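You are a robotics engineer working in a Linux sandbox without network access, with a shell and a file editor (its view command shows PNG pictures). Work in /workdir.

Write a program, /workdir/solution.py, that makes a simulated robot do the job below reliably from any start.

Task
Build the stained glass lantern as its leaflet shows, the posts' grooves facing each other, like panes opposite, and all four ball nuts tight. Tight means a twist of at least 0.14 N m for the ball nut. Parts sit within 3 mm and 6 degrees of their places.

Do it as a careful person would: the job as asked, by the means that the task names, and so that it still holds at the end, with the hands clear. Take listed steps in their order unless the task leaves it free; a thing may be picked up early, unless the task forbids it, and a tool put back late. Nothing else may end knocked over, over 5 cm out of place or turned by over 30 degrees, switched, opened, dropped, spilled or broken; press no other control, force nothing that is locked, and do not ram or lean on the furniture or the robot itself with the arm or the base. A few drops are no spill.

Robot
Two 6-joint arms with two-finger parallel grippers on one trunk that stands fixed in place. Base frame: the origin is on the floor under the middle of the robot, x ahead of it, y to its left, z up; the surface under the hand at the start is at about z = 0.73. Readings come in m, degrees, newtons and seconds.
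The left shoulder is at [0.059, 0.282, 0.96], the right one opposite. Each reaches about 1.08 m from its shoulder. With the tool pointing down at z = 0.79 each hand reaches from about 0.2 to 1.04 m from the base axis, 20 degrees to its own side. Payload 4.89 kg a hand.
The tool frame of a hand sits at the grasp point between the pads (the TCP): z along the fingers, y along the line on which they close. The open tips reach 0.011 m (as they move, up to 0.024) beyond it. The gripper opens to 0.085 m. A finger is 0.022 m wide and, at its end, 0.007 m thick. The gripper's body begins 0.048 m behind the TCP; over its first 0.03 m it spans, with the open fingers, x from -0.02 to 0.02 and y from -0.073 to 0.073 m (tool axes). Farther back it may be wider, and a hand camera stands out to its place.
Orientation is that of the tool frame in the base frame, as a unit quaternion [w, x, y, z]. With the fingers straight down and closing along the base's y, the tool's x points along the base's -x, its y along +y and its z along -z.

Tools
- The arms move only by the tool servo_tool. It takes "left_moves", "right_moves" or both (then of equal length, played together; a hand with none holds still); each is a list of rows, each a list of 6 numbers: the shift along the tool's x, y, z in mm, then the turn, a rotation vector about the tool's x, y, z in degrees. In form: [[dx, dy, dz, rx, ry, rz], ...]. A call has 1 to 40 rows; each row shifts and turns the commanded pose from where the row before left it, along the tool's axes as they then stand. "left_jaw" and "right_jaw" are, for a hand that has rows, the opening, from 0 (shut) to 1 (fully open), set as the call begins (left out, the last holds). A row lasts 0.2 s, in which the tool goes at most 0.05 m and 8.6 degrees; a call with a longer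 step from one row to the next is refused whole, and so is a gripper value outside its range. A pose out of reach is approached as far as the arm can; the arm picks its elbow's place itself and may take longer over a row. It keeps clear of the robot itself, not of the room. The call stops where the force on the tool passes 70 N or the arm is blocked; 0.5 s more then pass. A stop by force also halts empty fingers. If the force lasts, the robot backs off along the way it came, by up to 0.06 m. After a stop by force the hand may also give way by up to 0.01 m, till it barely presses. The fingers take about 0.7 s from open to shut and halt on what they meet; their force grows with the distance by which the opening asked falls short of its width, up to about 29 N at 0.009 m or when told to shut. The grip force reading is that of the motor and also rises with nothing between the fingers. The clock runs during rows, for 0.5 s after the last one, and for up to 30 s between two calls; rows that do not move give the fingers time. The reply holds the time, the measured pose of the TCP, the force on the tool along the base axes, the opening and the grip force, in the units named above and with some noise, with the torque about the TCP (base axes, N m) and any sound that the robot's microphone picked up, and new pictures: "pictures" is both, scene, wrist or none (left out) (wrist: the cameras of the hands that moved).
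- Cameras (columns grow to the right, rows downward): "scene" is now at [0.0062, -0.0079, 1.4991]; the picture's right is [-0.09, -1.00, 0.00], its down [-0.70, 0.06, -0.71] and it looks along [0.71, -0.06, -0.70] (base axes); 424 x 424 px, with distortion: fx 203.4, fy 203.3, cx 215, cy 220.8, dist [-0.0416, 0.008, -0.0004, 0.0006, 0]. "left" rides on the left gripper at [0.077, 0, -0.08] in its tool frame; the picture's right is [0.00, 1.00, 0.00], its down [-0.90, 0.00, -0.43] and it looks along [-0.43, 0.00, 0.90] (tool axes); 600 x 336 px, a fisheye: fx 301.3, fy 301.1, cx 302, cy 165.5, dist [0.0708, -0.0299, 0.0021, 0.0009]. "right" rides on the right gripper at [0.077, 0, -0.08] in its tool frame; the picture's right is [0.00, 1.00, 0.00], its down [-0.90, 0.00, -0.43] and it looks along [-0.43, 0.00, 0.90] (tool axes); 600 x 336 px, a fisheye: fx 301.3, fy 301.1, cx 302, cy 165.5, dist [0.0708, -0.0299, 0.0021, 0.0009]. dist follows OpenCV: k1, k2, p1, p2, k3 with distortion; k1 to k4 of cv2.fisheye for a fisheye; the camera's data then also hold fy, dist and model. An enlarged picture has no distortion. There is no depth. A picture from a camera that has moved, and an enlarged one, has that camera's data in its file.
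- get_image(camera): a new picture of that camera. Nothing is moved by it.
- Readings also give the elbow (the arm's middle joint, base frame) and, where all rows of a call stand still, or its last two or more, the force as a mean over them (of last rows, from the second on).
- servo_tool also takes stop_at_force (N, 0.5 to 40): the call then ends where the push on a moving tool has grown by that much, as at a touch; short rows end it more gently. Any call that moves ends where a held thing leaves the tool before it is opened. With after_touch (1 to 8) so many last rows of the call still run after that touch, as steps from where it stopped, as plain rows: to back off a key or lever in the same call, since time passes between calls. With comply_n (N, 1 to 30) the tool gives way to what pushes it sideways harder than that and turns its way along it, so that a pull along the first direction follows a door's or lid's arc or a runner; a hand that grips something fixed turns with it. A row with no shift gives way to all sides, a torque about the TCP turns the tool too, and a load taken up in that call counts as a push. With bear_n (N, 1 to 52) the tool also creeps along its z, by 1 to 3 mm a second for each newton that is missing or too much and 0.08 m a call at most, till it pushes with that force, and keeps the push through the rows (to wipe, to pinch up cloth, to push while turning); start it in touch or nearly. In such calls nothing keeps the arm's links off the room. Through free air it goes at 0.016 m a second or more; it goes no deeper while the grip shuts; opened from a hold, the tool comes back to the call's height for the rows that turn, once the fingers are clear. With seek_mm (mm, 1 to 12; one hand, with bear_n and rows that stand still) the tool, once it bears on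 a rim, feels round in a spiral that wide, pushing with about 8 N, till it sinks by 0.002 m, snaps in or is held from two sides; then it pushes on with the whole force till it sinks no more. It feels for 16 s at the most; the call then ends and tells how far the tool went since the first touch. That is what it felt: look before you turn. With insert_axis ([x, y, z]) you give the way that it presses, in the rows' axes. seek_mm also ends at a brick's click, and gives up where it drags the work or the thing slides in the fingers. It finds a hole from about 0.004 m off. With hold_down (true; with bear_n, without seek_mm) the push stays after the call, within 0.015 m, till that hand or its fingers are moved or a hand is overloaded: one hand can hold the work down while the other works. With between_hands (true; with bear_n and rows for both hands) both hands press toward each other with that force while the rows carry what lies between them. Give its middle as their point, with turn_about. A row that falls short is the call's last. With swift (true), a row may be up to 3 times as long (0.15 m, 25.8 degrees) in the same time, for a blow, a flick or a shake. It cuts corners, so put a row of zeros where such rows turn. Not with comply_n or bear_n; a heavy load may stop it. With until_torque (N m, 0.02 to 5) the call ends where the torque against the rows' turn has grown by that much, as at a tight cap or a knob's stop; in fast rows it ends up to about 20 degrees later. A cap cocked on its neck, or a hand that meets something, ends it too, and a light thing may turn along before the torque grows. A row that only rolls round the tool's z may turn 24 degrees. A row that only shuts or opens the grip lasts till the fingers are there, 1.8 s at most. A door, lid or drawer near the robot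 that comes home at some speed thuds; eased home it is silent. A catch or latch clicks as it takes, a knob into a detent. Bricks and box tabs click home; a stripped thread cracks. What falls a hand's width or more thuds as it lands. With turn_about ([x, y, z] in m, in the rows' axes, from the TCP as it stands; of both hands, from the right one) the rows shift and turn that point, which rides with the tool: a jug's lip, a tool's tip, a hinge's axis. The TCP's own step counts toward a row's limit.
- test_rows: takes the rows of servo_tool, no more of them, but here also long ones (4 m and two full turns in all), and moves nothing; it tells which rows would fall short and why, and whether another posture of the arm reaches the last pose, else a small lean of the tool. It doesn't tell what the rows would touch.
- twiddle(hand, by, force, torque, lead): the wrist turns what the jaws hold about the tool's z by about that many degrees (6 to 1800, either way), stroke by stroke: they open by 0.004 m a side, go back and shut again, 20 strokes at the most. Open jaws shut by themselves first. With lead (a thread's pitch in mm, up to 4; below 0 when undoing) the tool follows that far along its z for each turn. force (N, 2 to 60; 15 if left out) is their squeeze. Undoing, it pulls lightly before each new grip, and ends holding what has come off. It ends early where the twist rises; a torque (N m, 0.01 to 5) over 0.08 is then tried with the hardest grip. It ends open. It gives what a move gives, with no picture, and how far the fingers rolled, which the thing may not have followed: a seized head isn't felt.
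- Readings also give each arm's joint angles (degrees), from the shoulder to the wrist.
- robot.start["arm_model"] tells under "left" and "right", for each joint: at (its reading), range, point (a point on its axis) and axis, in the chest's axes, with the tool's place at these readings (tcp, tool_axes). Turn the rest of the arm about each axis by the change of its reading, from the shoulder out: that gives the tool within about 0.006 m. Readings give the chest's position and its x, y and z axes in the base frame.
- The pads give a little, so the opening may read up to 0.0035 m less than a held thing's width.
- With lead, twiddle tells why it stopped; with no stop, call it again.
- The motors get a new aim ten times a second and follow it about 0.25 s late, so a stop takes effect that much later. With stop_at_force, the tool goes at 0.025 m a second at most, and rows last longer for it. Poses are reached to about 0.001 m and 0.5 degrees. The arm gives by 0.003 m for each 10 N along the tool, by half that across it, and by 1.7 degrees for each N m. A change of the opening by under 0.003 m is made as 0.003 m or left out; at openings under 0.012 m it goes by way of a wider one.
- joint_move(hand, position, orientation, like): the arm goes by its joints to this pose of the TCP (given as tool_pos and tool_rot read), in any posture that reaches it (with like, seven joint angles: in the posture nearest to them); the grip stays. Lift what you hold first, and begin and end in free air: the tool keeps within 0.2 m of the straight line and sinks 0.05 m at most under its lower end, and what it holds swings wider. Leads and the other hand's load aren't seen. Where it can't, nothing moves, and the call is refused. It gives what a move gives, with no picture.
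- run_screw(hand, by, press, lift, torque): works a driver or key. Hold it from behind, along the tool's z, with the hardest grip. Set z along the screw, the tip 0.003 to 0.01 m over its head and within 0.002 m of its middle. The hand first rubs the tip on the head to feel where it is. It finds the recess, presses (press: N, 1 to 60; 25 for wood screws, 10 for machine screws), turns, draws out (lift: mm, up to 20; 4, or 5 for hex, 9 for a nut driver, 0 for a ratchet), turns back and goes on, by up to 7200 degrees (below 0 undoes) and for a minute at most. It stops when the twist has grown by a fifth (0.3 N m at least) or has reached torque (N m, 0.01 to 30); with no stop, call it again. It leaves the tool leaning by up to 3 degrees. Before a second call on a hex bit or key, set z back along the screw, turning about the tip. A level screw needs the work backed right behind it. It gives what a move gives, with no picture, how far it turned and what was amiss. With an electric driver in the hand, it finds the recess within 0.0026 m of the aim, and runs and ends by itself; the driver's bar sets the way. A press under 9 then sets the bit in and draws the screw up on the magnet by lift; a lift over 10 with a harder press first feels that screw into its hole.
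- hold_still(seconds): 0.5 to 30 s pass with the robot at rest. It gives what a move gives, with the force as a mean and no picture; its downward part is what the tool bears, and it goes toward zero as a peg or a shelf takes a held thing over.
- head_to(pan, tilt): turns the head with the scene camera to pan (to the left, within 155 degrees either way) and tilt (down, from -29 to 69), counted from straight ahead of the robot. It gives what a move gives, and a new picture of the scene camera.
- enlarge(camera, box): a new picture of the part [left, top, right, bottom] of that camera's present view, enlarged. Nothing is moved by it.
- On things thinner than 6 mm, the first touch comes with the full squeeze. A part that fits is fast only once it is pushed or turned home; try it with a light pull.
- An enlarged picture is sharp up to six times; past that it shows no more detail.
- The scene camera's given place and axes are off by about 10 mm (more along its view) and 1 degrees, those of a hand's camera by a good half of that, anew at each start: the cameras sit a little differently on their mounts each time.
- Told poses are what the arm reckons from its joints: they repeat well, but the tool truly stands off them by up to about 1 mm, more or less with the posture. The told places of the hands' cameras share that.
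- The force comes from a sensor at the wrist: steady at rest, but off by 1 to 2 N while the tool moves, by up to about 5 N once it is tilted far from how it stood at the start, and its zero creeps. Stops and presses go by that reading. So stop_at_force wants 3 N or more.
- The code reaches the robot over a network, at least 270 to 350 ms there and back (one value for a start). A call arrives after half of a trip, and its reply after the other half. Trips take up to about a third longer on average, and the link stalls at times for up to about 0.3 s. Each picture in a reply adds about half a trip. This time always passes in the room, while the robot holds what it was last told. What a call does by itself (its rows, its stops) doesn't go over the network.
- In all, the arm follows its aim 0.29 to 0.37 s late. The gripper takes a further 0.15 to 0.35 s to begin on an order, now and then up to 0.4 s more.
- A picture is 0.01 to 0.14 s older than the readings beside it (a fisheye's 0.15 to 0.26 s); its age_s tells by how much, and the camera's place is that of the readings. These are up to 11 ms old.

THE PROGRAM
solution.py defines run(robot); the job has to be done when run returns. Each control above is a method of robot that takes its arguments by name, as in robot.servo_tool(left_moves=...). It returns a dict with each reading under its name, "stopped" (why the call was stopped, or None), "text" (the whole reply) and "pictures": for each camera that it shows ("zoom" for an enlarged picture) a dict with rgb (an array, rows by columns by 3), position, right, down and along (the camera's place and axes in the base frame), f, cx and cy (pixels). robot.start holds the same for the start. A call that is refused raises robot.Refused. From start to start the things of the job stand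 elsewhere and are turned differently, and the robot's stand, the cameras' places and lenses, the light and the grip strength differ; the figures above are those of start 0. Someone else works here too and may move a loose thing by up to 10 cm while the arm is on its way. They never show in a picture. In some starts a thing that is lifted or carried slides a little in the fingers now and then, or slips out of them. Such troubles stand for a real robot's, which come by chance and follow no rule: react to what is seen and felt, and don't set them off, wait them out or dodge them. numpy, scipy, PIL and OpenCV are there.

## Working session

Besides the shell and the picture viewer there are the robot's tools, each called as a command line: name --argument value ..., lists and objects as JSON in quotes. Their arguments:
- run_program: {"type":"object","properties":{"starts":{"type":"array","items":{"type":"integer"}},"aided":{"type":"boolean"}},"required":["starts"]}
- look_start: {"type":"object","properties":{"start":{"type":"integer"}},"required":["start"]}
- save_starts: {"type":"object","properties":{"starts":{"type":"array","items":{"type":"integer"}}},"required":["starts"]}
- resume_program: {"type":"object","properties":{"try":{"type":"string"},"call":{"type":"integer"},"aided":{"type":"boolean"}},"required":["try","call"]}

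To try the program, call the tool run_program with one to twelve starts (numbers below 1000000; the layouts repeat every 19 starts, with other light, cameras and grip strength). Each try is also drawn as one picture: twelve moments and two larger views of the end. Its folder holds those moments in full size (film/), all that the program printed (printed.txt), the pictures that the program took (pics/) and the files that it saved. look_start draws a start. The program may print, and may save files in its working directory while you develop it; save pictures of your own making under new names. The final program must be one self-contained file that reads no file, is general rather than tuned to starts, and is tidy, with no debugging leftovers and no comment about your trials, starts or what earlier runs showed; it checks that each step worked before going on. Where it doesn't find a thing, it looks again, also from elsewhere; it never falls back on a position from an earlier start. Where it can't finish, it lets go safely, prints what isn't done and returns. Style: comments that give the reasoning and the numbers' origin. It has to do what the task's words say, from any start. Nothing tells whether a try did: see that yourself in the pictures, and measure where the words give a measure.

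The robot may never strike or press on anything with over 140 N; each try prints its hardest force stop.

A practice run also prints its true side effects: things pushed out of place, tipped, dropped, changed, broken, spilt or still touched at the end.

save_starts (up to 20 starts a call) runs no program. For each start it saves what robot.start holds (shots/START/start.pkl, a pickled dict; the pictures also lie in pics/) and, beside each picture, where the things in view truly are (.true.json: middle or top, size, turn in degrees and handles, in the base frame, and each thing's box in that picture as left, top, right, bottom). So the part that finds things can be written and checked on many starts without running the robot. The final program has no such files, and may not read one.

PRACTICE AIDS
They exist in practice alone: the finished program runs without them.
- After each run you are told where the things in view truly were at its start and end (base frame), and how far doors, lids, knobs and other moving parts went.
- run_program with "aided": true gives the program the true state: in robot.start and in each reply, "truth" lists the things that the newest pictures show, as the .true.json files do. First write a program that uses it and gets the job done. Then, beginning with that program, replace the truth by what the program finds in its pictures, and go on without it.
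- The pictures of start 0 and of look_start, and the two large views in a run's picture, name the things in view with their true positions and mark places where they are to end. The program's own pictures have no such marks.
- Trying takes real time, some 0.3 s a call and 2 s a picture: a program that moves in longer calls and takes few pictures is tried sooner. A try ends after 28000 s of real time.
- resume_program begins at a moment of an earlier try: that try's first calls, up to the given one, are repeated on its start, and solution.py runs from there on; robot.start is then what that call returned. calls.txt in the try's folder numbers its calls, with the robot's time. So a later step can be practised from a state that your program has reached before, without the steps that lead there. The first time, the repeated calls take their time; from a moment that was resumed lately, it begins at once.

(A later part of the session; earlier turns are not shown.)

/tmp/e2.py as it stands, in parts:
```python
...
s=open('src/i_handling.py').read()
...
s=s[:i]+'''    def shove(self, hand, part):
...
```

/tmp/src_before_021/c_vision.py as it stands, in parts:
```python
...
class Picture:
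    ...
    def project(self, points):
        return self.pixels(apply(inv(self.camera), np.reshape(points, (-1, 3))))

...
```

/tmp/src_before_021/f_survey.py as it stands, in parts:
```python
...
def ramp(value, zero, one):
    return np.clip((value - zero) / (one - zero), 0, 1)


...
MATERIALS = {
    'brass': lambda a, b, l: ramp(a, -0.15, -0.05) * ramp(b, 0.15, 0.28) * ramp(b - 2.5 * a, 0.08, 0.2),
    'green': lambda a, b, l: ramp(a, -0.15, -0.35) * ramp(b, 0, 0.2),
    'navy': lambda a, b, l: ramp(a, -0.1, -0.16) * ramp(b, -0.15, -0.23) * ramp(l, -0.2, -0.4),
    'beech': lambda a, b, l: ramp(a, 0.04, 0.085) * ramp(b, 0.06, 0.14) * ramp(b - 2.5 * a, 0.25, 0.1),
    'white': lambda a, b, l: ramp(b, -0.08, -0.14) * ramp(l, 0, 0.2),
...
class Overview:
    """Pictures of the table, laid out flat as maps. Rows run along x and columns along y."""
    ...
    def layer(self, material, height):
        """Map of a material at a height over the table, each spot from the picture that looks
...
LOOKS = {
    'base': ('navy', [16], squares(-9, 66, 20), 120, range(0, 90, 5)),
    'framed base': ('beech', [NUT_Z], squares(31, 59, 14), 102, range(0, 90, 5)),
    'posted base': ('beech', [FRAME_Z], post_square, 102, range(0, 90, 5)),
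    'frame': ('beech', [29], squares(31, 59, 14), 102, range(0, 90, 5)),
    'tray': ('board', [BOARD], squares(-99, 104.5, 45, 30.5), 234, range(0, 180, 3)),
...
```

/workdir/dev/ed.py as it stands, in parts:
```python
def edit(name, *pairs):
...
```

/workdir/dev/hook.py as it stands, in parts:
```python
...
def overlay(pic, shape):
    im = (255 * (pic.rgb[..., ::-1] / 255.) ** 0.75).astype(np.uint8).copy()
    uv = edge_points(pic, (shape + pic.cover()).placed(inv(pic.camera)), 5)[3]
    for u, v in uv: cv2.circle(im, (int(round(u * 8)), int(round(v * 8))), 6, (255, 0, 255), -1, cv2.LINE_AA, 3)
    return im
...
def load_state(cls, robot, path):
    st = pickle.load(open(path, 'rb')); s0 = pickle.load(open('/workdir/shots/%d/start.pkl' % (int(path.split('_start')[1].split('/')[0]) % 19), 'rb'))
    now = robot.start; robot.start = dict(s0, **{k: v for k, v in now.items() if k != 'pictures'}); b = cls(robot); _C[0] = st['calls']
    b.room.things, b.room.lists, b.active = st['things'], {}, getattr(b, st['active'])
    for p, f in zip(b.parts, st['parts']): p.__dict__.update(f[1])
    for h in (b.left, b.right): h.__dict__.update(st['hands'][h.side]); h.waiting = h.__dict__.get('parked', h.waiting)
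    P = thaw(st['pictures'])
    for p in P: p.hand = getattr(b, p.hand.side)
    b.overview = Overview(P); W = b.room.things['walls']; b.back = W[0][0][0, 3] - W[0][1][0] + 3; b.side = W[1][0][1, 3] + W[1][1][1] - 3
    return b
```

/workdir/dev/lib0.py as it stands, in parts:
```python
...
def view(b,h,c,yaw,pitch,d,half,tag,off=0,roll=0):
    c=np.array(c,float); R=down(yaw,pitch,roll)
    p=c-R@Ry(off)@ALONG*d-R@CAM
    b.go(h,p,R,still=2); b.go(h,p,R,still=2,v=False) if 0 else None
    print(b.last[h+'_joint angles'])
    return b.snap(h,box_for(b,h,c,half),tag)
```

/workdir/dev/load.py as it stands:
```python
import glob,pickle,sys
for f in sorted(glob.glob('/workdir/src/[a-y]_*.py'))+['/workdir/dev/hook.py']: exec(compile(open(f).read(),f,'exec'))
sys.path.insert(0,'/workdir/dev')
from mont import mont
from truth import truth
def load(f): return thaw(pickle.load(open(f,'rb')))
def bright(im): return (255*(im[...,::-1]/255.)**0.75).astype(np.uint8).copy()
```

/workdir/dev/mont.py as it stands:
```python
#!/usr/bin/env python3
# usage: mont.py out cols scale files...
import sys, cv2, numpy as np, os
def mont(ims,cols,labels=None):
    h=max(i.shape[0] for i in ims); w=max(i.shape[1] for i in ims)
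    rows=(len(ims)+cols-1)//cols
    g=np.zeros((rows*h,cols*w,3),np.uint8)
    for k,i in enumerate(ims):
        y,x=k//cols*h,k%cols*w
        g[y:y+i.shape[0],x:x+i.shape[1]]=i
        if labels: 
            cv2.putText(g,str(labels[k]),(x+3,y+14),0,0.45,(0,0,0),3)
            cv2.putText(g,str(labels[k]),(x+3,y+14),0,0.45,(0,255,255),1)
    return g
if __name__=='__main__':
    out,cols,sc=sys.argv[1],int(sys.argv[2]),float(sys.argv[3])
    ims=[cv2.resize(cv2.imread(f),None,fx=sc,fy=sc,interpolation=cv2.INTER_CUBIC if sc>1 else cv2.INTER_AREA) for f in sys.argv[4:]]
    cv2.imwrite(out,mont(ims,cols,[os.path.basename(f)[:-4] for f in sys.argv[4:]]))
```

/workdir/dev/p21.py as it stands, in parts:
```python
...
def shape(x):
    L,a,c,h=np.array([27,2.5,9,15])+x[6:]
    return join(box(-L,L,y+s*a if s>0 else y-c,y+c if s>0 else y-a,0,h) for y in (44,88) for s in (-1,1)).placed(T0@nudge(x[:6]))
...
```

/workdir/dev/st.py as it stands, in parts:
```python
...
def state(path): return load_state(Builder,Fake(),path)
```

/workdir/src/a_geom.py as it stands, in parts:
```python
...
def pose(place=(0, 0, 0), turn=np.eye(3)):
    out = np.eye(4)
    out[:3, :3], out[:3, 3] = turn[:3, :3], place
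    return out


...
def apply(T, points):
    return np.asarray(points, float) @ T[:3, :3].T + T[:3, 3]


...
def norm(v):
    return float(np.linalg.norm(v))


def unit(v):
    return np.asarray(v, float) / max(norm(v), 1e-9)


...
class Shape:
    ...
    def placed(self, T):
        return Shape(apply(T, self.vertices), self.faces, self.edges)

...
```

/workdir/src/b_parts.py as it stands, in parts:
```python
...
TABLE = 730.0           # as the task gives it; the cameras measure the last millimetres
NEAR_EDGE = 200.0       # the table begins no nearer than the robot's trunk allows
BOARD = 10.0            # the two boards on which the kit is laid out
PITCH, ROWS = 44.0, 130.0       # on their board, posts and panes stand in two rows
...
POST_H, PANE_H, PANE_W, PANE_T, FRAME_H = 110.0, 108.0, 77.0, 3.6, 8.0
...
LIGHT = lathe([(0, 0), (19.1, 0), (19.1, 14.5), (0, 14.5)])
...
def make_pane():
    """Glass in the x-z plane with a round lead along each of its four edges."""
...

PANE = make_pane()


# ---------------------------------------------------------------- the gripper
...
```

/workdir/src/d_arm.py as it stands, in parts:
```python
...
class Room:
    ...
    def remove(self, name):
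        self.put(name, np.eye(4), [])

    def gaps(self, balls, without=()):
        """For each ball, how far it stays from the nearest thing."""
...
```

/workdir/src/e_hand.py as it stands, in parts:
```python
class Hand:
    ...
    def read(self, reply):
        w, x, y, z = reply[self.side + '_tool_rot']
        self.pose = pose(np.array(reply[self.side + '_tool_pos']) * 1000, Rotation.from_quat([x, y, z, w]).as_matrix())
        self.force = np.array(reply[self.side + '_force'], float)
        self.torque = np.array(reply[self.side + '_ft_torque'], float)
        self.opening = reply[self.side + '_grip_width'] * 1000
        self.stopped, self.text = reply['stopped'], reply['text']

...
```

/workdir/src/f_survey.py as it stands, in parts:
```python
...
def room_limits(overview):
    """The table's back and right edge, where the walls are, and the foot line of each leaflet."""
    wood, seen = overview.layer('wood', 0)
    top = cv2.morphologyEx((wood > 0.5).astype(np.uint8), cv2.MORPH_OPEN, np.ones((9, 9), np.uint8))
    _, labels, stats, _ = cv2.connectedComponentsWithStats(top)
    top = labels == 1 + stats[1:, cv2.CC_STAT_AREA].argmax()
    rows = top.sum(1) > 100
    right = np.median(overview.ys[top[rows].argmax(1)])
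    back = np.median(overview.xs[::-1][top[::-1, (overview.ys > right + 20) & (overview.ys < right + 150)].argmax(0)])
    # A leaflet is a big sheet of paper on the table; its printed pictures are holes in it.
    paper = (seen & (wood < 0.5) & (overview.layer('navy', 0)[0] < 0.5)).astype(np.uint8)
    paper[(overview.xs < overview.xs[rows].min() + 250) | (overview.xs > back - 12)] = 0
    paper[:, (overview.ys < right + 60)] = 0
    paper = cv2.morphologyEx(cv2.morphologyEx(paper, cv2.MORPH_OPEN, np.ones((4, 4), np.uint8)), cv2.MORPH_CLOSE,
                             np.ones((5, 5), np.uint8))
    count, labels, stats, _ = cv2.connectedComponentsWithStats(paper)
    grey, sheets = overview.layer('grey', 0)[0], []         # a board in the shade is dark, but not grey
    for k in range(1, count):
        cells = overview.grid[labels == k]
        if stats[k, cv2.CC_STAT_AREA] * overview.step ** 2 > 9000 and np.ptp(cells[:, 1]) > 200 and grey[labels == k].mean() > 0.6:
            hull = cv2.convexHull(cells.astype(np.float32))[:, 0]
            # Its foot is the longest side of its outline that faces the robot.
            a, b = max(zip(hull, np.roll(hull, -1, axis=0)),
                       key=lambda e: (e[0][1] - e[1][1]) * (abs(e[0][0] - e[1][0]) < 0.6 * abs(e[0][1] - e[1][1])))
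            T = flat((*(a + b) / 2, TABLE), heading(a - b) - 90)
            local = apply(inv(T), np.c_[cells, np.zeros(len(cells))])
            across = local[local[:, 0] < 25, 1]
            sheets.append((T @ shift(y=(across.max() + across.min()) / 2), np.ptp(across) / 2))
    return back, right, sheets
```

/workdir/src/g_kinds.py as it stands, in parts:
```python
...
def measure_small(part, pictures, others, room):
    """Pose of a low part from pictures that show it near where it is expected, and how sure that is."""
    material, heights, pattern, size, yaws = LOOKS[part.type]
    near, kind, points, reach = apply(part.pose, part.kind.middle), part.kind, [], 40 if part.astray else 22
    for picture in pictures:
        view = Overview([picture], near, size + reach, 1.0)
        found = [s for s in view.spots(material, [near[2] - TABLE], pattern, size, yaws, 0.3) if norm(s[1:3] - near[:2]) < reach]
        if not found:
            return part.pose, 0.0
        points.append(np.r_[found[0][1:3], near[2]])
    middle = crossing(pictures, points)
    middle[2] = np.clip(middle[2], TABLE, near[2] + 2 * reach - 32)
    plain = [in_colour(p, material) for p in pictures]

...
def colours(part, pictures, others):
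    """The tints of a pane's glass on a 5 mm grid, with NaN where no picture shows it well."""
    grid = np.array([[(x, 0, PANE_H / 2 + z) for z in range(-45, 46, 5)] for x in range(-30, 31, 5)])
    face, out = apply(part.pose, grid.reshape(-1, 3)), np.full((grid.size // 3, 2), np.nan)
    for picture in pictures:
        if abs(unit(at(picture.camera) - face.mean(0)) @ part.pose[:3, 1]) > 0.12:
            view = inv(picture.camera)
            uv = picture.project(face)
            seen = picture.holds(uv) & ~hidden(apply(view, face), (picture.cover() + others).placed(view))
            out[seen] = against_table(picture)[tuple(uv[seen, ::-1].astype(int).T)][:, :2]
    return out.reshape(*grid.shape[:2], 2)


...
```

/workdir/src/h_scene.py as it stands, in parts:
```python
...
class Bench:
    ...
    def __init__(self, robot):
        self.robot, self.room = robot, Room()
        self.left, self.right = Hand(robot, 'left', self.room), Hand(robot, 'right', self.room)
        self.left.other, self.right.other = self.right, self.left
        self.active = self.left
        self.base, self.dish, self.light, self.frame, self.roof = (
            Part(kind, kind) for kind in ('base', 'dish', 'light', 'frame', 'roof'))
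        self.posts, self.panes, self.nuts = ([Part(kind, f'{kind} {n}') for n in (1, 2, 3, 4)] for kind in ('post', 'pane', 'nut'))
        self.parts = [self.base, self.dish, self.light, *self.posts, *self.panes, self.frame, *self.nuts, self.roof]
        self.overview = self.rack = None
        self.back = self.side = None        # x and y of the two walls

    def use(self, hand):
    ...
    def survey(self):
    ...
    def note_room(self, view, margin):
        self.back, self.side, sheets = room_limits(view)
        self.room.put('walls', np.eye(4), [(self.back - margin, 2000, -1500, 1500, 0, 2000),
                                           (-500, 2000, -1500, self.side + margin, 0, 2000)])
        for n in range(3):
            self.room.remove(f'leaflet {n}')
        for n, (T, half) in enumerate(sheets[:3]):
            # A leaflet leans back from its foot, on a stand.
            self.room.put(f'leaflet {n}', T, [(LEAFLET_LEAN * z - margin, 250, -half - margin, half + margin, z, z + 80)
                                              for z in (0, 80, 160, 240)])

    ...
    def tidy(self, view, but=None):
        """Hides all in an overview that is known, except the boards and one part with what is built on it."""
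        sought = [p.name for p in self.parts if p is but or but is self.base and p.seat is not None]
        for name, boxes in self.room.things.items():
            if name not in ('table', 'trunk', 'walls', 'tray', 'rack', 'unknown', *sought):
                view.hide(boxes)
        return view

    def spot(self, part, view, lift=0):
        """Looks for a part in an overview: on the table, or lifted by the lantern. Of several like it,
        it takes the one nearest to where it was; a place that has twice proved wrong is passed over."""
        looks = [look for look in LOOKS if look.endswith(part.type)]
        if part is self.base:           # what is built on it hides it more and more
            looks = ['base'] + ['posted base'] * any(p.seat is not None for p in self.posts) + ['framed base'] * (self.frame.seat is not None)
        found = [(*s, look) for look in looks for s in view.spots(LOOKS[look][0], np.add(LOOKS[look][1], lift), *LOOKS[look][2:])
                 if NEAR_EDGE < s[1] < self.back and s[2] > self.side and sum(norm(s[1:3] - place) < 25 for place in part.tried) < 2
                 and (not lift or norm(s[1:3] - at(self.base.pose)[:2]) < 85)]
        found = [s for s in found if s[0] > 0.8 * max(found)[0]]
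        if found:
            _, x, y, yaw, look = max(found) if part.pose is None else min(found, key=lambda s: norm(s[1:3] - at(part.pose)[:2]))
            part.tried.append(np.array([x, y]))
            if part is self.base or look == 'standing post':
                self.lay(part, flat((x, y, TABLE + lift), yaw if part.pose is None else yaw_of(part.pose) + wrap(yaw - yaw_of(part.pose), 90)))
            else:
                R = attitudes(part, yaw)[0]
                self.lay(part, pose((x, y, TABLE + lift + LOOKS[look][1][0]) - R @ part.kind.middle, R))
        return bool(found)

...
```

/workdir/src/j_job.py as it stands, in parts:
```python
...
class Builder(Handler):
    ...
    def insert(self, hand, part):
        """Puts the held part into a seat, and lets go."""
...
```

```bash
cd /workdir; grep -n -A32 '##### nut 3' runs/026_start92/log.txt | cut -c1-170 | head -60; grep -c 'tight leg' runs/026_*/log.txt | tr '\n' ' '; grep -h grooves runs/026_*/log.txt | awk '{gsub(/[\[\]]/,"");m=$3;if($4>m)m=$4;if($5>m)m=$5; printf "%.2f ", $2-m}'; cat dev/st.py
```

```text
277:##### nut 3
278-measure nut 3 [ 468.07 -174.86  742.1 ] yaw 40.98 tilt 96.52 q 0.46 moved [-2.93 -0.85 -1.62] 0.6s
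279- spot nut 3 [ 477.49 -181.98  735.  ] yaw 0.00 tilt 0.00
280-measure nut 3 [ 462.5  -198.77  765.28] yaw -13.22 tilt 89.50 q 0.32 moved [-15.   -16.79  30.28] 0.4s
281- spot nut 3 [ 477.49 -179.98  735.  ] yaw 0.00 tilt 0.00
282-measure nut 3 [ 458.91 -181.51  770.11] yaw 100.77 tilt 101.59 q 0.30 moved [-18.58  -1.53  35.11] 0.4s
283- spot nut 3 False
284- spot nut 3 False
285- spot nut 3 [563.11 -46.52 757.  ] yaw 0.00 tilt 0.00
286-measure nut 3 [562.83 -70.02 798.33] yaw 113.01 tilt 110.45 q 0.15 moved [ -0.28 -23.5   41.33] 0.5s
287- spot nut 3 False
288- spot nut 3 False
289- spot nut 3 [459.11 -12.52 757.  ] yaw 0.00 tilt 0.00
290-measure nut 3 [473.77 -20.22 769.67] yaw 54.18 tilt 95.26 q 0.30 moved [14.66 -7.7  12.67] 0.4s
291-TROUBLE nut 3 the nut 3 was not recognised [453.4  11.2 908.4] yaw 110.05 tilt 168.19
292:##### nut 3
293-measure nut 3 [ 458.22 -184.28  769.85] yaw 24.40 tilt 118.82 q 0.31 moved [-12.78 -10.27  26.12] 0.4s
294- spot nut 3 False
295- spot nut 3 False
296- spot nut 3 False
297- spot nut 3 False
298- spot nut 3 False
299- spot nut 3 False
300- spot nut 3 False
301- spot nut 3 False
302- spot nut 3 False
303-TROUBLE nut 3 the nut 3 was not found [ 390.1  162.2 1056.3] yaw -179.96 tilt 161.70
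304-##### nut 4
305-measure nut 4 [ 480.35 -198.21  740.06] yaw -51.94 tilt 89.74 q 0.66 moved [6.35 5.79 5.06] 0.5s
306- follow nut 4 q 0.86 [-0.01 -0.14  0.35] [-0.11  0.07  0.49]
307- short -0.0 (20, np.float64(8.653011304131677), 3.5) False
308- close_on #760 nut 4 tool [ 472.2 -210.   763.1] yaw -149.85 tilt 145.00 held [0.03 0.   0.08] F [ 0.4 -0.9  1.1] T [80. 50. 20.] open 19.2 
309- held nut 4 q 0.72 [ 0.97  0.32 -0.45] [-0.21  0.62 -0.61] open 19.2
310- lower #767 [334.06  55.88 739.83] yaw 19.97 tilt 0.38 tool [348.94  73.44 753.43] yaw -131.10 tilt 123.88
311-measure nut 4 [336.14  60.61 730.64] yaw -2.08 tilt 0.00 q 0.75 moved [ 2.03  4.73 -0.15] 0.3s
312- follow nut 4 q 0.87 [ 0.33 -0.5  -0.36] [-0.24 -0.57 -0.01]
313- short 0.3 (20, 0, 4) False
314- close_on #781 nut 4 tool [335.9  60.5 756.2] yaw 127.89 tilt 179.30 held [-0.42  0.    0.18] F [ 0.2 -0.4 -0.1] T [100.  30.  20.] open 19.6 
315- held nut 4 q 0.74 [-0.61 -0.05  0.71] [-0.09  0.07 -0.1 ] open 19.6
316- lantern q 0.88 [0.32 0.24 0.02] [0.13 0.03 0.06]
317- held nut 4 q 0.83 [ 0.01 -0.01  0.01] [0.04 0.   0.04] open 19.6
318- held nut 4 q 0.77 [ 0.13 -0.01 -0.15] [ 0.03  0.05 -0.04] open 19.6
319- lantern q 0.89 [-0.2  -0.16  0.3 ] [0.07 0.   0.02]
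320- aim #793 [ 0.21 -0.11 16.9 ] [-0.07  0.01 -0.03] F [-0.1 -0.1 -0.5] T [50.  0. 20.] open 19.6 
321- sink #795 to 4.0 [4.52 2.92 9.77] [-0.07  0.01 -0.03] F [ 0.4 -0.7  1.1] T [130.  10.  10.] open 19.6 STOP
322- touch -0.23 [-0.33 -0.07 26.59]
323- sink #807 to 1.0 [-0.53  0.2  10.24] [-0.07  0.01 -0.03] F [ 0.2 -1.   0.6] T [160.  40.  10.] open 19.6 STOP
324- sink #818 to 1.0 [ 0.36  0.74 10.03] [-0.07  0.01 -0.03] F [ 0.6 -0.8  0.9] T [150.  80.  20.] open 19.6 STOP
--
334:##### nut 3
335-measure nut 3 [ 471.27 -173.94  744.04] yaw 62.67 tilt 110.99 q 0.75 moved [0.27 0.07 0.32] 0.7s
336- follow nut 3 q 0.76 [ 0.39 -0.13 -0.26] [0.08 0.06 0.12]
337- short -0.5 (20, np.float64(7.659647042437845), 5) False
338- close_on #850 nut 3 tool [ 481.3 -186.   756.4] yaw 124.74 tilt 135.12 held [ 0.13  0.   -0.45] F [-1.8 -1.6  0.6] T [ 110. -260. -280.] open 19.6 
339- held nut 3 q 0.75 [-0.63  0.32  0.96] [-0.19  0.56  0.34] open 19.6
340- lower #857 [334.06  53.59 739.22] yaw 122.55 tilt 23.88 tool [331.35  39.86 755.98] yaw -99.68 tilt 137.41
341-measure nut 3 [333.45  48.75 730.12] yaw -5.74 tilt 0.00 q 0.76 moved [-1.22 -8.02 -0.67] 0.3s
342- follow nut 3 q 0.85 [ 0.51 -0.29 -0.01] [-0.05 -0.41 -0.12]
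343- short 0.8 (20, 0, 4) False
344- close_on #866 nut 3 tool [333.5  48.4 756.6] yaw 164.02 tilt 179.66 held [-0.24  0.    0.76] F [ 0.1 -0.7  0.3] T [120.  20.  30.] open 19.6 
runs/026_start85/log.txt:0 runs/026_start89/log.txt:0 runs/026_start90/log.txt:3 runs/026_start91/log.txt:1 runs/026_start92/log.txt:0 runs/026_start93/log.txt:1 runs/026_start94/log.txt:0 runs/026_start95/log.txt:4 runs/026_start96/log.txt:3 runs/026_start97/log.txt:0 runs/026_start98/log.txt:3 runs/026_start99/log.txt:2 0.37 0.56 0.01 0.12 0.63 0.08 0.70 0.07 0.74 0.55 0.06 0.01 -0.15 -0.08 -0.09 0.04 0.03 0.46 0.02 0.06 0.02 -0.17 0.43 -0.07 0.73 0.55 0.06 0.00 0.53 -0.05 0.67 -0.07 0.03 0.07 0.53 0.07 0.55 -0.12 0.68 -0.12 0.48 0.58 0.60 0.42 0.36 0.42 0.08 -0.02 exec(open('/workdir/dev/load.py').read())
class Fake:
    Refused=Exception
    def __init__(s): s.start=pickle.load(open('/workdir/shots/0/start.pkl','rb'))
def state(path): return load_state(Builder,Fake(),path)
```

```bash
cd /workdir; for s in 61 60 37; do echo "== $s"; grep -n -B3 -A8 'EXPERIMENT' runs/025_start$s/log.txt | cut -c1-170 | head -16; done; grep -A14 '##### light' runs/025_start61/log.txt | cut -c1-150 | head -24; python dev/mont.py view/m.jpg 4 0.5 runs/025_start61/ov/*toppled* $(ls runs/025_start60/ov/* | tail -3) $(ls runs/025_start37/ov/* | tail -3) runs/025_start57/ov/*toppled*
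```

```text
== 61
13- close_on #80 light tool [ 819.2 -439.7  755.3] yaw -74.80 tilt 135.03 held [0.19 0.   0.36] F [1.2 1.7 3.2] T [-160.  110. -190.] open 37.8 
14- held light q 0.90 [0.06 0.17 0.12] [ 0.01  0.22 -0.01] open 37.8
15- lower #87 [427.73 -48.98 748.85] yaw 14.82 tilt 90.14 tool [432.6  -73.07 758.4 ] yaw -75.02 tilt 134.69
16:EXPERIMENT topple 90 True [427.73 -48.98 748.85] yaw 14.82 tilt 90.14
17-##### dish
18-measure dish [ 613.76 -260.31  740.66] yaw 3.05 tilt 0.23 q 0.93 moved [-2.24 -0.31  4.31] 0.5s
19- follow dish q 0.91 [-0.13  0.28 -0.14] [ 0.11 -0.06  0.61]
20- short -0.4 (46.2, 0, 4) False
21- close_on #107 dish tool [ 614.  -260.7  766. ] yaw -86.51 tilt 179.74 held [-0.6   0.   -0.23] F [0.1 0.2 0.1] T [-20.  30.   0.] open 46.1 
22- held dish q 0.86 [-0.33  0.2   0.09] [-0.06 -0.18 -0.25] open 46.1
23- lantern q 0.86 [-0.36  0.08  0.13] [ 0.    0.02 -0.02]
24- held dish q 0.88 [ 0.02  0.01 -0.  ] [-0.1   0.12 -0.07] open 46.1
== 60
16- close_on #75 dish tool [ 725.8 -310.   754.8] yaw -175.24 tilt 147.10 held [-0.35  0.    0.35] F [ 0.6 -0.7 -0.1] T [ 90.  80. -40.] open 45.5 
17- held dish q 0.91 [ 0.3   0.07 -0.11] [ 0.12  0.26 -0.27] open 45.5
18- lower #82 [ 556.83 -181.23  752.43] yaw 70.35 tilt 89.77 tool [ 539.5  -187.81  762.16] yaw -160.15 tilt 138.82
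19:EXPERIMENT topple 90 True [ 556.83 -181.23  752.43] yaw 70.35 tilt 89.77
20- follow dish q 0.30 [-0.03 -0.18  0.03] [ 0.07 -0.11  0.6 ]
21-!! close_on the dish is no longer where it was
== 37
##### light
 spot light False
 spot light [275.43   9.   733.5 ] yaw 0.00 tilt 0.00
measure light [275.43   9.   733.5 ] yaw 0.00 tilt 0.00 q 0.00 moved [0. 0. 0.] 0.0s
 spot light [ 233.43 -225.    733.5 ] yaw 0.00 tilt 0.00
measure light [ 233.43 -225.    733.5 ] yaw 0.00 tilt 0.00 q 0.00 moved [0. 0. 0.] 0.0s
 spot light False
 spot light False
 spot light [268.  -78.  733.5] yaw 0.00 tilt 0.00
measure light [268.  -78.  733.5] yaw 0.00 tilt 0.00 q 0.00 moved [0. 0. 0.] 0.1s
 spot light [254.  110.  733.5] yaw 0.00 tilt 0.00
measure light [254.  110.  733.5] yaw 0.00 tilt 0.00 q 0.00 moved [0. 0. 0.] 0.0s
 spot light [268.  252.  733.5] yaw 0.00 tilt 0.00
measure light [268.  252.  733.5] yaw 0.00 tilt 0.00 q 0.00 moved [0. 0. 0.] 0.0s
TROUBLE light the light was not recognised [284.5 191.6 880.9] yaw -70.17 tilt 154.17
##### light
measure light [430.96 -54.86 730.33] yaw 0.27 tilt 0.13 q 0.30 moved [  3.23  -5.88 -18.53] 0.5s
 spot light False
 spot light [275.43   9.   733.5 ] yaw 0.00 tilt 0.00
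measure light [275.43   9.   733.5 ] yaw 0.00 tilt 0.00 q 0.00 moved [0. 0. 0.] 0.0s
 spot light [223.43 187.   733.5 ] yaw 0.00 tilt 0.00
measure light [223.43 187.   733.5 ] yaw 0.00 tilt 0.00 q 0.00 moved [0. 0. 0.] 0.0s
 spot light [223.43 265.   733.5 ] yaw 0.00 tilt 0.00
measure light [223.43 265.   733.5 ] yaw 0.00 tilt 0.00 q 0.00 moved [0. 0. 0.] 0.0s
```

View /workdir/view/m.jpg

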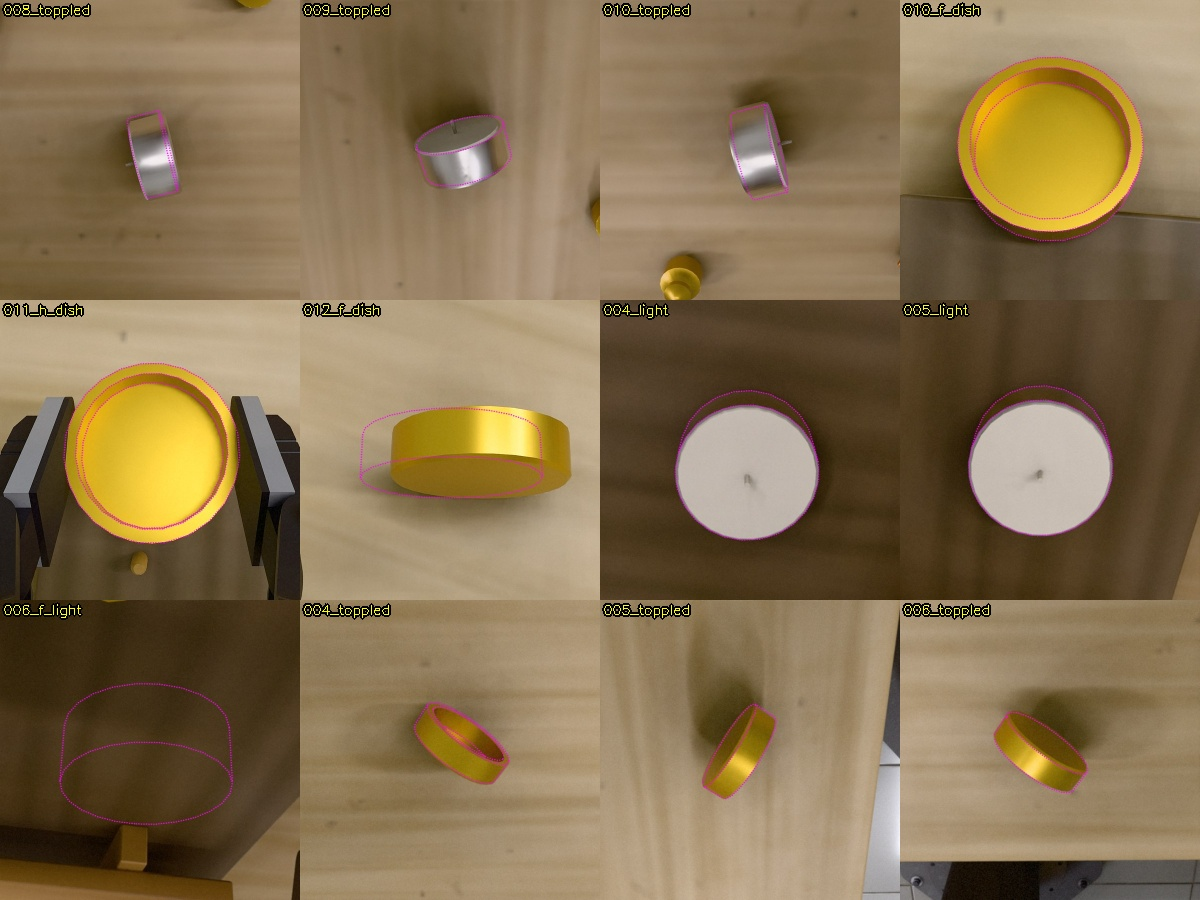

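```bash
cd /workdir; for r in 022_start75 022_start67 022_start72 022_start69 023_start72; do echo "== $r"; grep -n 'EXPERIMENT\|TROUBLE' runs/$r/log.txt | cut -c1-130 | head -4; ls runs/$r/ov | grep -c spot; done; f() { ls runs/$1/ov/*spot* | sed -n "$2p"; }; python dev/mont.py view/m.jpg 4 0.5 $(f 022_start75 1,4) $(f 022_start69 5,8) $(ls runs/022_start67/ov/*pane1.jpg | grep -v '_[hf]_' | tail -2) $(ls runs/022_start72/ov/*pane3.jpg | grep -v '_[hf]_' | tail -2)
```

```text
== 022_start75
175:EXPERIMENT drop [607.6  102.84 896.44] yaw -20.79 tilt 0.24
176:TROUBLE pane 4 dropped for a test [607.7 102.4 999.6] yaw 159.13 tilt 179.68
183:TROUBLE pane 4 the pane 4 was not found [ 385.3  158.4 1056.1] yaw 179.96 tilt 162.05
192:TROUBLE pane 4 the pane 4 was not found [ 386.1  157.4 1055.7] yaw 179.81 tilt 162.05
120
== 022_start67
20:TROUBLE dish it slipped out of the fingers [705.7 -20.5 921.7] yaw -178.51 tilt 179.51
27:TROUBLE dish the dish was not found [ 394.5  154.8 1056.3] yaw -179.64 tilt 161.94
178:TROUBLE pane 1 the pane 1 sticks on its way down [ 703.7   24.3 1008.1] yaw -178.17 tilt 179.84
189:TROUBLE pane 1 the left hand has no place to look from [ 238.8 -265.4  897.7] yaw 23.75 tilt 157.92
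38
== 022_start72
170:EXPERIMENT drop [801.48  15.1  896.42] yaw 73.00 tilt 0.21
171:TROUBLE pane 3 dropped for a test [ 801.5   14.6 1000.3] yaw 73.01 tilt 179.19
176:TROUBLE pane 3 the left hand has no place to look from [ 470.5 -332.1 1015.7] yaw 49.45 tilt 153.95
225:TROUBLE pane 4 the pane 4 does not go in [799.9 -24.  998.6] yaw 83.35 tilt 179.38
26
== 022_start69
13:EXPERIMENT drop [ 547.69 -218.72  887.44] yaw -2.86 tilt 0.19
14:TROUBLE dish dropped for a test [ 548.1 -219.3  913.6] yaw 177.14 tilt 179.77
25:TROUBLE dish it slipped out of the fingers [ 556.4 -168.3  902.3] yaw 169.45 tilt 179.64
32:TROUBLE dish the dish was not found [ 391.2  159.7 1053.4] yaw 179.92 tilt 162.05
138
== 023_start72
60:TROUBLE post 1 it slipped out of the fingers [667.6 237.7 988.7] yaw -65.35 tilt 179.74
68:TROUBLE post 1 neither hand can get at the post 1 [744.8 175.8 927.4] yaw -90.29 tilt 165.86
192:EXPERIMENT drop [785.34   4.8  946.64] yaw 78.19 tilt 0.39
193:TROUBLE pane 3 dropped for a test [ 785.3    6.  1050.6] yaw 78.23 tilt 179.89
44
```

View /workdir/view/m.jpg

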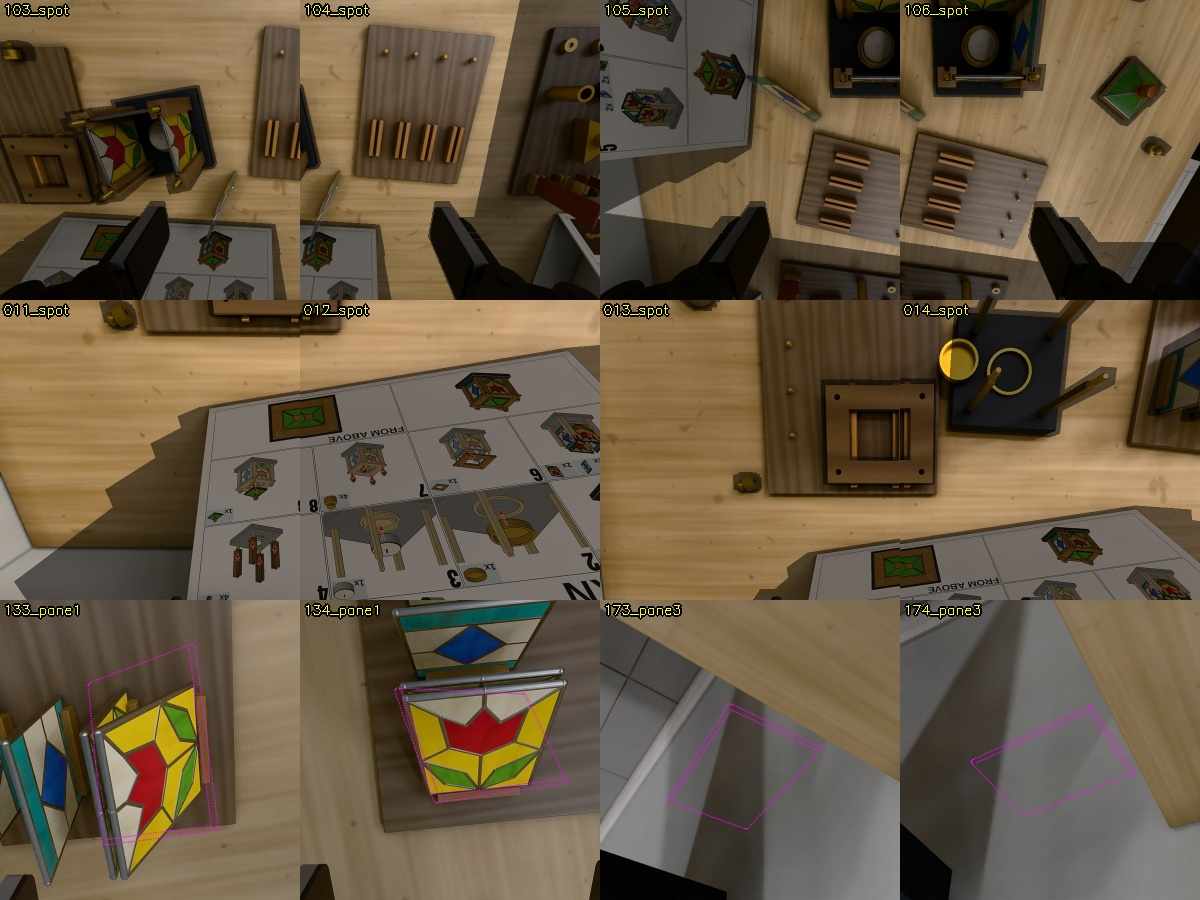

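```bash
cd /workdir; sed -n 1,84p src/a_geom.py | grep -v '^$' | head -40; cat > /tmp/t.py <<'EOF'
exec(open('/workdir/dev/st.py').read())
for d in sorted(glob.glob('runs/026_*')):
    b=state(d+'/state/survey.pkl'); o=b.overview
    wood,seen=o.layer('wood',0)
    top = cv2.morphologyEx((wood > 0.5).astype(np.uint8), cv2.MORPH_OPEN, np.ones((9, 9), np.uint8))
    _, labels, stats, _ = cv2.connectedComponentsWithStats(top)
    top = labels == 1 + stats[1:, cv2.CC_STAT_AREA].argmax()
    cols=(o.ys>b.side+20)&(o.ys<300)
    e=o.xs[top[:,cols].argmax(0)]; s=o.xs[seen[:,cols].argmax(0)]
    print(d, np.percentile(e,[0,10,50,90,100]), np.percentile(s,[50,100]), round(b.back), round(b.side), o.pictures[0].rgb.shape)
EOF
python /tmp/t.py
```

```text
from collections import namedtuple
from contextlib import suppress
from copy import copy
from functools import lru_cache
from itertools import groupby, product
import cv2
import numpy as np
from scipy.spatial.transform import Rotation
# ---------------------------------------------------------------- geometry
# Lengths are in mm and angles in degrees throughout. A pose is a 4 x 4 matrix.
X, Y, Z = np.eye(3)
def rot(vector):
    """Rotation matrix of a rotation vector."""
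    return cv2.Rodrigues(np.radians(np.asarray(vector, float)))[0]
def rotvec(matrix):
    return Rotation.from_matrix(matrix[:3, :3]).as_rotvec(degrees=True)
def pose(place=(0, 0, 0), turn=np.eye(3)):
    out = np.eye(4)
    out[:3, :3], out[:3, 3] = turn[:3, :3], place
    return out
def shift(x=0.0, y=0.0, z=0.0):
    return pose((x, y, z))
def spin(axis, angle):
    return pose(turn=rot(np.asarray(axis) * angle))
def flat(place, yaw=0.0):
    """Pose of a thing that stands level."""
    return pose(place, rot(Z * yaw))
def nudge(x):
    """Pose of three shifts and a rotation vector."""
    return pose(x[:3], rot(x[3:6]))
def inv(T):
    return pose(-T[:3, :3].T @ T[:3, 3], T[:3, :3].T)
def apply(T, points):
    return np.asarray(points, float) @ T[:3, :3].T + T[:3, 3]
def at(T):
    return T[:3, 3].copy()
def norm(v):
    return float(np.linalg.norm(v))
def unit(v):
    return np.asarray(v, float) / max(norm(v), 1e-9)
runs/026_start85 [154. 160. 178. 180. 180.] [138. 142.] 994 -594 (600, 600, 3)
runs/026_start89 [154. 160. 180. 180. 180.] [124. 136.] 996 -594 (600, 600, 3)
runs/026_start90 [176. 228. 228. 230. 230.] [132. 138.] 1048 -692 (600, 600, 3)
runs/026_start91 [378. 378. 378. 378. 378.] [128. 144.] 1142 -594 (600, 600, 3)
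runs/026_start92 [162. 276. 280. 280. 280.] [136. 140.] 1098 -592 (600, 600, 3)
runs/026_start93 [160. 162. 180. 180. 180.] [140. 146.] 998 -594 (600, 600, 3)
runs/026_start94 [158. 164. 180. 180. 180.] [122. 150.] 996 -594 (600, 600, 3)
runs/026_start95 [378. 378. 378. 378. 380.] [130. 144.] 1160 -592 (600, 600, 3)
runs/026_start96 [260. 278. 280. 280. 280.] [132. 144.] 1100 -594 (600, 600, 3)
runs/026_start97 [158. 178. 180. 180. 216.] [140. 216.] 996 -690 (600, 600, 3)
runs/026_start98 [464. 464. 480. 480. 482.] [138. 142.] 1166 -594 (600, 600, 3)
runs/026_start99 [272. 278. 278. 280. 280.] [126. 130.] 1098 -644 (600, 600, 3)
```

```bash
cd /workdir; grep -n NEAR_EDGE src/*.py | cut -c1-120; cat > /tmp/e.py <<'EOF'
import sys; sys.path.insert(0,'dev'); from ed import edit
edit('b', '''NEAR_EDGE = 200.0       # the table begins no nearer than the robot's trunk allows
''', '', '''PANE = make_pane()
''', '''PANE = make_pane()
GLASS = np.array([[(x, 0, PANE_H / 2 + z) for z in range(-45, 46, 5)] for x in range(-30, 31, 5)])     # where its colours are read
''')
edit('f', '''    """The table's back and right edge, where the walls are, and the foot line of each leaflet."""''',
'''    """The table's near edge, its back and right edge, where the walls are, and the foot line of each leaflet."""''',
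'''    # A leaflet is a big sheet''', '''    front = np.median(overview.xs[top[:, (overview.ys > right + 20) & (overview.ys < 300)].argmax(0)])
    # A leaflet is a big sheet''', "    return back, right, sheets", "    return front, back, right, sheets")
edit('h', '''        self.back = self.side = None        # x and y of the two walls
''', '''        self.front = self.back = self.side = None       # the table's edges: two values of x and one of y
''', "self.back, self.side, sheets = room_limits", "self.front, self.back, self.side, sheets = room_limits",
"if NEAR_EDGE < s[1]", "if self.front < s[1]")
edit('g', ('''    """The tints of a pane's glass on a 5 mm grid''', "    for picture in pictures:\n        if abs(unit(at"), '''    """The tints of a pane's glass, with NaN where no picture shows it well."""
    face, out = apply(part.pose, GLASS.reshape(-1, 3)), np.full((GLASS.size // 3, 2), np.nan)
''', "    return out.reshape(*grid.shape[:2], 2)\n", '''    return out.reshape(*GLASS.shape[:2], 2)


def markings(part, lot):
    """Points on a part, the materials that it shows, and for each point the number of its material."""
    if part.colours is not None:
        known = np.isfinite(part.colours[..., 0])
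        tones, labels = kmeans2(part.colours[known], 5, minit='++', seed=0)
        return GLASS[known][::2], [lambda a, b, l, t=t: ramp(np.hypot(a - t[0], b - t[1]) / max(norm(t), 0.1), 0.7, 0.35)
                                   for t in tones], labels[::2]
    skin, material = (LIGHT, 'grey') if part.type == 'light' else (part.kind.skin, LOOKS[part.type][0])
    quads = skin.vertices[skin.faces]
    areas = np.linalg.norm(np.cross(quads[:, 2] - quads[:, 0], quads[:, 3] - quads[:, 1]), axis=1)
    points = lot.dirichlet([0.6] * 4, (80, 1)) @ lot.choice(quads, 80, p=areas / areas.sum())
    return points[:, 0], [MATERIALS[material]], np.zeros(80, int)


def likely_poses(part, view, near, room):
    """Poses near a place in which a part's surface falls on its colours in all pictures, the best first.
    It may lean or hang in any way, so many poses are drawn by lot, and the best climb on by random steps."""
    lot = np.random.default_rng(0)
    points, materials, labels = markings(part, lot)
    points = points - part.kind.middle
    shares = [np.array([material(*cv2.split(tint[::2, ::2])) for material in materials]) for tint in view.tints]
    for share, free in zip(shares, view.free):      # what is known may hide the part, or look like it
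        share[:] = np.where(free[::2, ::2], share, np.clip(share, 0.25, 1 if len(materials) > 1 else 0.4))

    def score(places, labels, maps):
        total = 0
        for picture, share in zip(view.pictures, maps):
            u, v = np.clip(picture.project(places).T / 2, 0, len(share[0]) - 1).astype(int).reshape(2, *places.shape[:-1])
            total = total + share[labels, v, u].mean(-1)
        return total / len(maps)

    def scores(middles, turns, maps):
        return score(middles[..., None, :] + points @ turns.swapaxes(-1, -2), labels, maps)

    def blurred(width):
        return [np.pad([cv2.GaussianBlur(m, (0, 0), width)[1:-1, 1:-1] for m in share], ((0, 0), (1, 1), (1, 1)), constant_values=0.2)
                for share in shares]

    def random_turns(spread, *count):
        return Rotation.from_rotvec(lot.normal(0, spread, (np.prod(count), 3)), degrees=True).as_matrix().reshape(*count, 3, 3)

    def in_the_open(middles, turns):
        balls = part.kind.balls[:: 1 + len(part.kind.balls) // 12]
        places = middles[:, None] + (balls[:, :3] - part.kind.middle) @ turns.swapaxes(1, 2)
        return room.gaps(np.c_[places.reshape(-1, 3), np.zeros(places.size // 3)], (part.name,)).reshape(len(places), -1).min(1) > -2.5
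    maps = blurred(3)
    cloud = near + lot.uniform((-190, -190, 0), (190, 190, 190), (300000, 3))
    anchors = lot.integers(len(points), size=40000)
    seeds = np.array([cloud[np.argsort(-score(cloud[:, None], k, maps))[:600]] for k in range(len(materials))])
    turns = random_turns(360, len(anchors))
    middles = seeds[labels[anchors], lot.integers(600, size=len(anchors))] - (turns @ points[anchors, :, None])[..., 0]
    best = np.argsort(-scores(middles, turns, maps))[:2000]
    best = best[in_the_open(middles[best], turns[best])]
    middles, turns = middles[best], turns[best]
    for step, keep in ((8, 200), (5, 100), (3, 60), (1.5, 40), (0.8, 30)):
        maps, middles, turns = blurred(step / 2 + 0.5), middles[:keep], turns[:keep]
        for _ in range(6):
            tried = (middles[:, None] + lot.normal(0, step / 2, (len(middles), 20, 3)), random_turns(step, len(middles), 20) @ turns[:, None])
            tried[0][:, 0], tried[1][:, 0] = middles, turns
            found = scores(*tried, maps)
            middles, turns = (t[np.arange(len(found)), found.argmax(1)] for t in tried)
        best = np.argsort(-found.max(1))
        best = best[in_the_open(middles[best], turns[best])]
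        middles, turns = middles[best], turns[best]
    return [pose(middle - R @ part.kind.middle, R) for middle, R in zip(middles, turns)], found.max(1)[best]
''')
edit('a', 'from scipy.spatial.transform', 'from scipy.cluster.vq import kmeans2\nfrom scipy.spatial.transform')
EOF
python /tmp/e.py; sed -i 's/b.side = W\[1\]\[0\]\[1, 3\] + W\[1\]\[1\]\[1\] - 3/&; b.front = room_limits(b.overview)[0]/' dev/hook.py
ls runs/025_start86/data | grep -i 'frame' | head -12 | tr '\n' ' '; ls runs/025_start86/state runs/022_start75/state | tr '\n' ' '; ls runs/022_start75/data | grep spot | head -4;  ls runs/022_start72/data | grep spot | head -4; ls runs/025_start61/data | grep 'spot\|topp' | head -4
```

```text
src/b_parts.py:6:NEAR_EDGE = 200.0       # the table begins no nearer than the robot's trunk allows
src/h_scene.py:179:                 if NEAR_EDGE < s[1] < self.back and s[2] > self.side and sum(norm(s[1:3] - place) < 
103_m_frame.pkl 104_f_frame.pkl 105_h_frame.pkl 106_spot_frame.pkl 107_spot_frame.pkl 108_spot_frame.pkl 109_spot_frame.pkl 110_spot_frame.pkl 111_spot_frame.pkl 113_spot_frame.pkl 115_spot_frame.pkl 117_spot_frame.pkl runs/022_start75/state: dish.pkl light.pkl pane1.pkl pane2.pkl pane3.pkl post1.pkl post2.pkl post3.pkl post4.pkl survey.pkl  runs/025_start86/state: dish.pkl light.pkl pane1.pkl pane2.pkl pane3.pkl pane4.pkl post1.pkl post2.pkl post3.pkl post4.pkl survey.pkl 093_spot_pane4.pkl
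094_spot_pane4.pkl
096_spot_pane4.pkl
098_spot_pane4.pkl
091_spot_pane3.pkl
092_spot_pane3.pkl
094_spot_pane3.pkl
136_spot_pane3.pkl
011_toppled.pkl
021_spot_light.pkl
022_spot_light.pkl
024_spot_light.pkl
```

```bash
cd /workdir; cat > dev/q19.py <<'EOF'
exec(open('/workdir/dev/st.py').read())
import time
def case(run,st,files,near,name):
    b=state(f'runs/{run}/state/{st}.pkl'); P=[]
    for f in files:
        d=load(glob.glob(f'runs/{run}/data/{f}_*')[0]); P+=d[1]; part0=d[0]
    part=[p for p in b.parts if p.name==part0.name][0]; part.colours=part0.colours; b.room.remove(part.name)
    near=np.array([*near,TABLE]); view=b.tidy(Overview(P,near,10),part); t=time.time()
    Ts,S=likely_poses(part,view,near,b.room)
    print(name,'%.1fs'%(time.time()-t),len(Ts),S[:8])
    for T in Ts[:3]: print('   ',apply(T,part.kind.middle),T[:3,2],T[:3,0])
    out=[]
    for k,p in enumerate(P):
        im=overlay(p,part.kind.shape.placed(Ts[0])); u,v=p.project(apply(Ts[0],part.kind.middle))[0].astype(int)
        im=cv2.copyMakeBorder(im,150,150,150,150,cv2.BORDER_CONSTANT); u,v=np.clip([u,v],0,599)
        out.append(im[v:v+300,u:u+300])
    return np.hstack((out+[out[0]*0]*4)[:4])
rows=[case('025_start86','pane4',['106','107'],(715,-33),'frame')]
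rows+=[case('022_start75','pane3',['093','094'],(607,102),'pane75')]
rows+=[case('022_start72','pane2',['091','092'],(801,15),'pane72')]
rows+=[case('025_start61','dish',['011'],(427,-48),'light')]
cv2.imwrite('view/m.jpg',np.vstack(rows))
EOF
python dev/q19.py
```

```text
frame 2.2s 29 [0.79 0.79 0.78 0.78 0.77 0.77 0.77 0.76]
    [775.36 -73.05 783.43] [ 0.66 -0.65  0.36] [-0.57 -0.76 -0.33]
    [776.07 -64.91 796.12] [-0.68  0.63 -0.37] [-0.39  0.12  0.91]
    [772.85 -70.97 791.74] [ 0.68 -0.64  0.36] [-0.29  0.21  0.93]
pane75 4.0s 30 [0.47 0.46 0.46 0.46 0.46 0.46 0.46 0.46]
    [821.55 155.5  804.38] [ 0.75 -0.01  0.66] [ 0.66  0.13 -0.74]
    [826.39 156.62 798.6 ] [0.74 0.02 0.67] [ 0.66  0.18 -0.73]
    [820.91 155.63 804.58] [ 0.53 -0.    0.85] [ 0.84  0.16 -0.52]
pane72 3.7s 29 [0.62 0.62 0.62 0.62 0.62 0.62 0.62 0.62]
    [818.33  28.29 838.31] [-0.4 -0.6  0.7] [ 0.54 -0.76 -0.35]
    [818.55  28.54 837.47] [-0.41 -0.57  0.71] [-0.54  0.78  0.32]
    [819.06  30.32 834.77] [-0.41 -0.59  0.7 ] [ 0.56 -0.77 -0.32]
light 1.9s 30 [0.72 0.72 0.72 0.72 0.72 0.72 0.72 0.72]
    [426.73 -48.37 757.36] [-0.22  0.98  0.01] [ 0.93  0.21 -0.31]
    [427.02 -47.89 755.45] [-0.21  0.98  0.01] [ 0.94  0.21 -0.29]
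    [427.25 -48.44 756.04] [-0.23  0.97  0.01] [ 0.94  0.22 -0.28]
```

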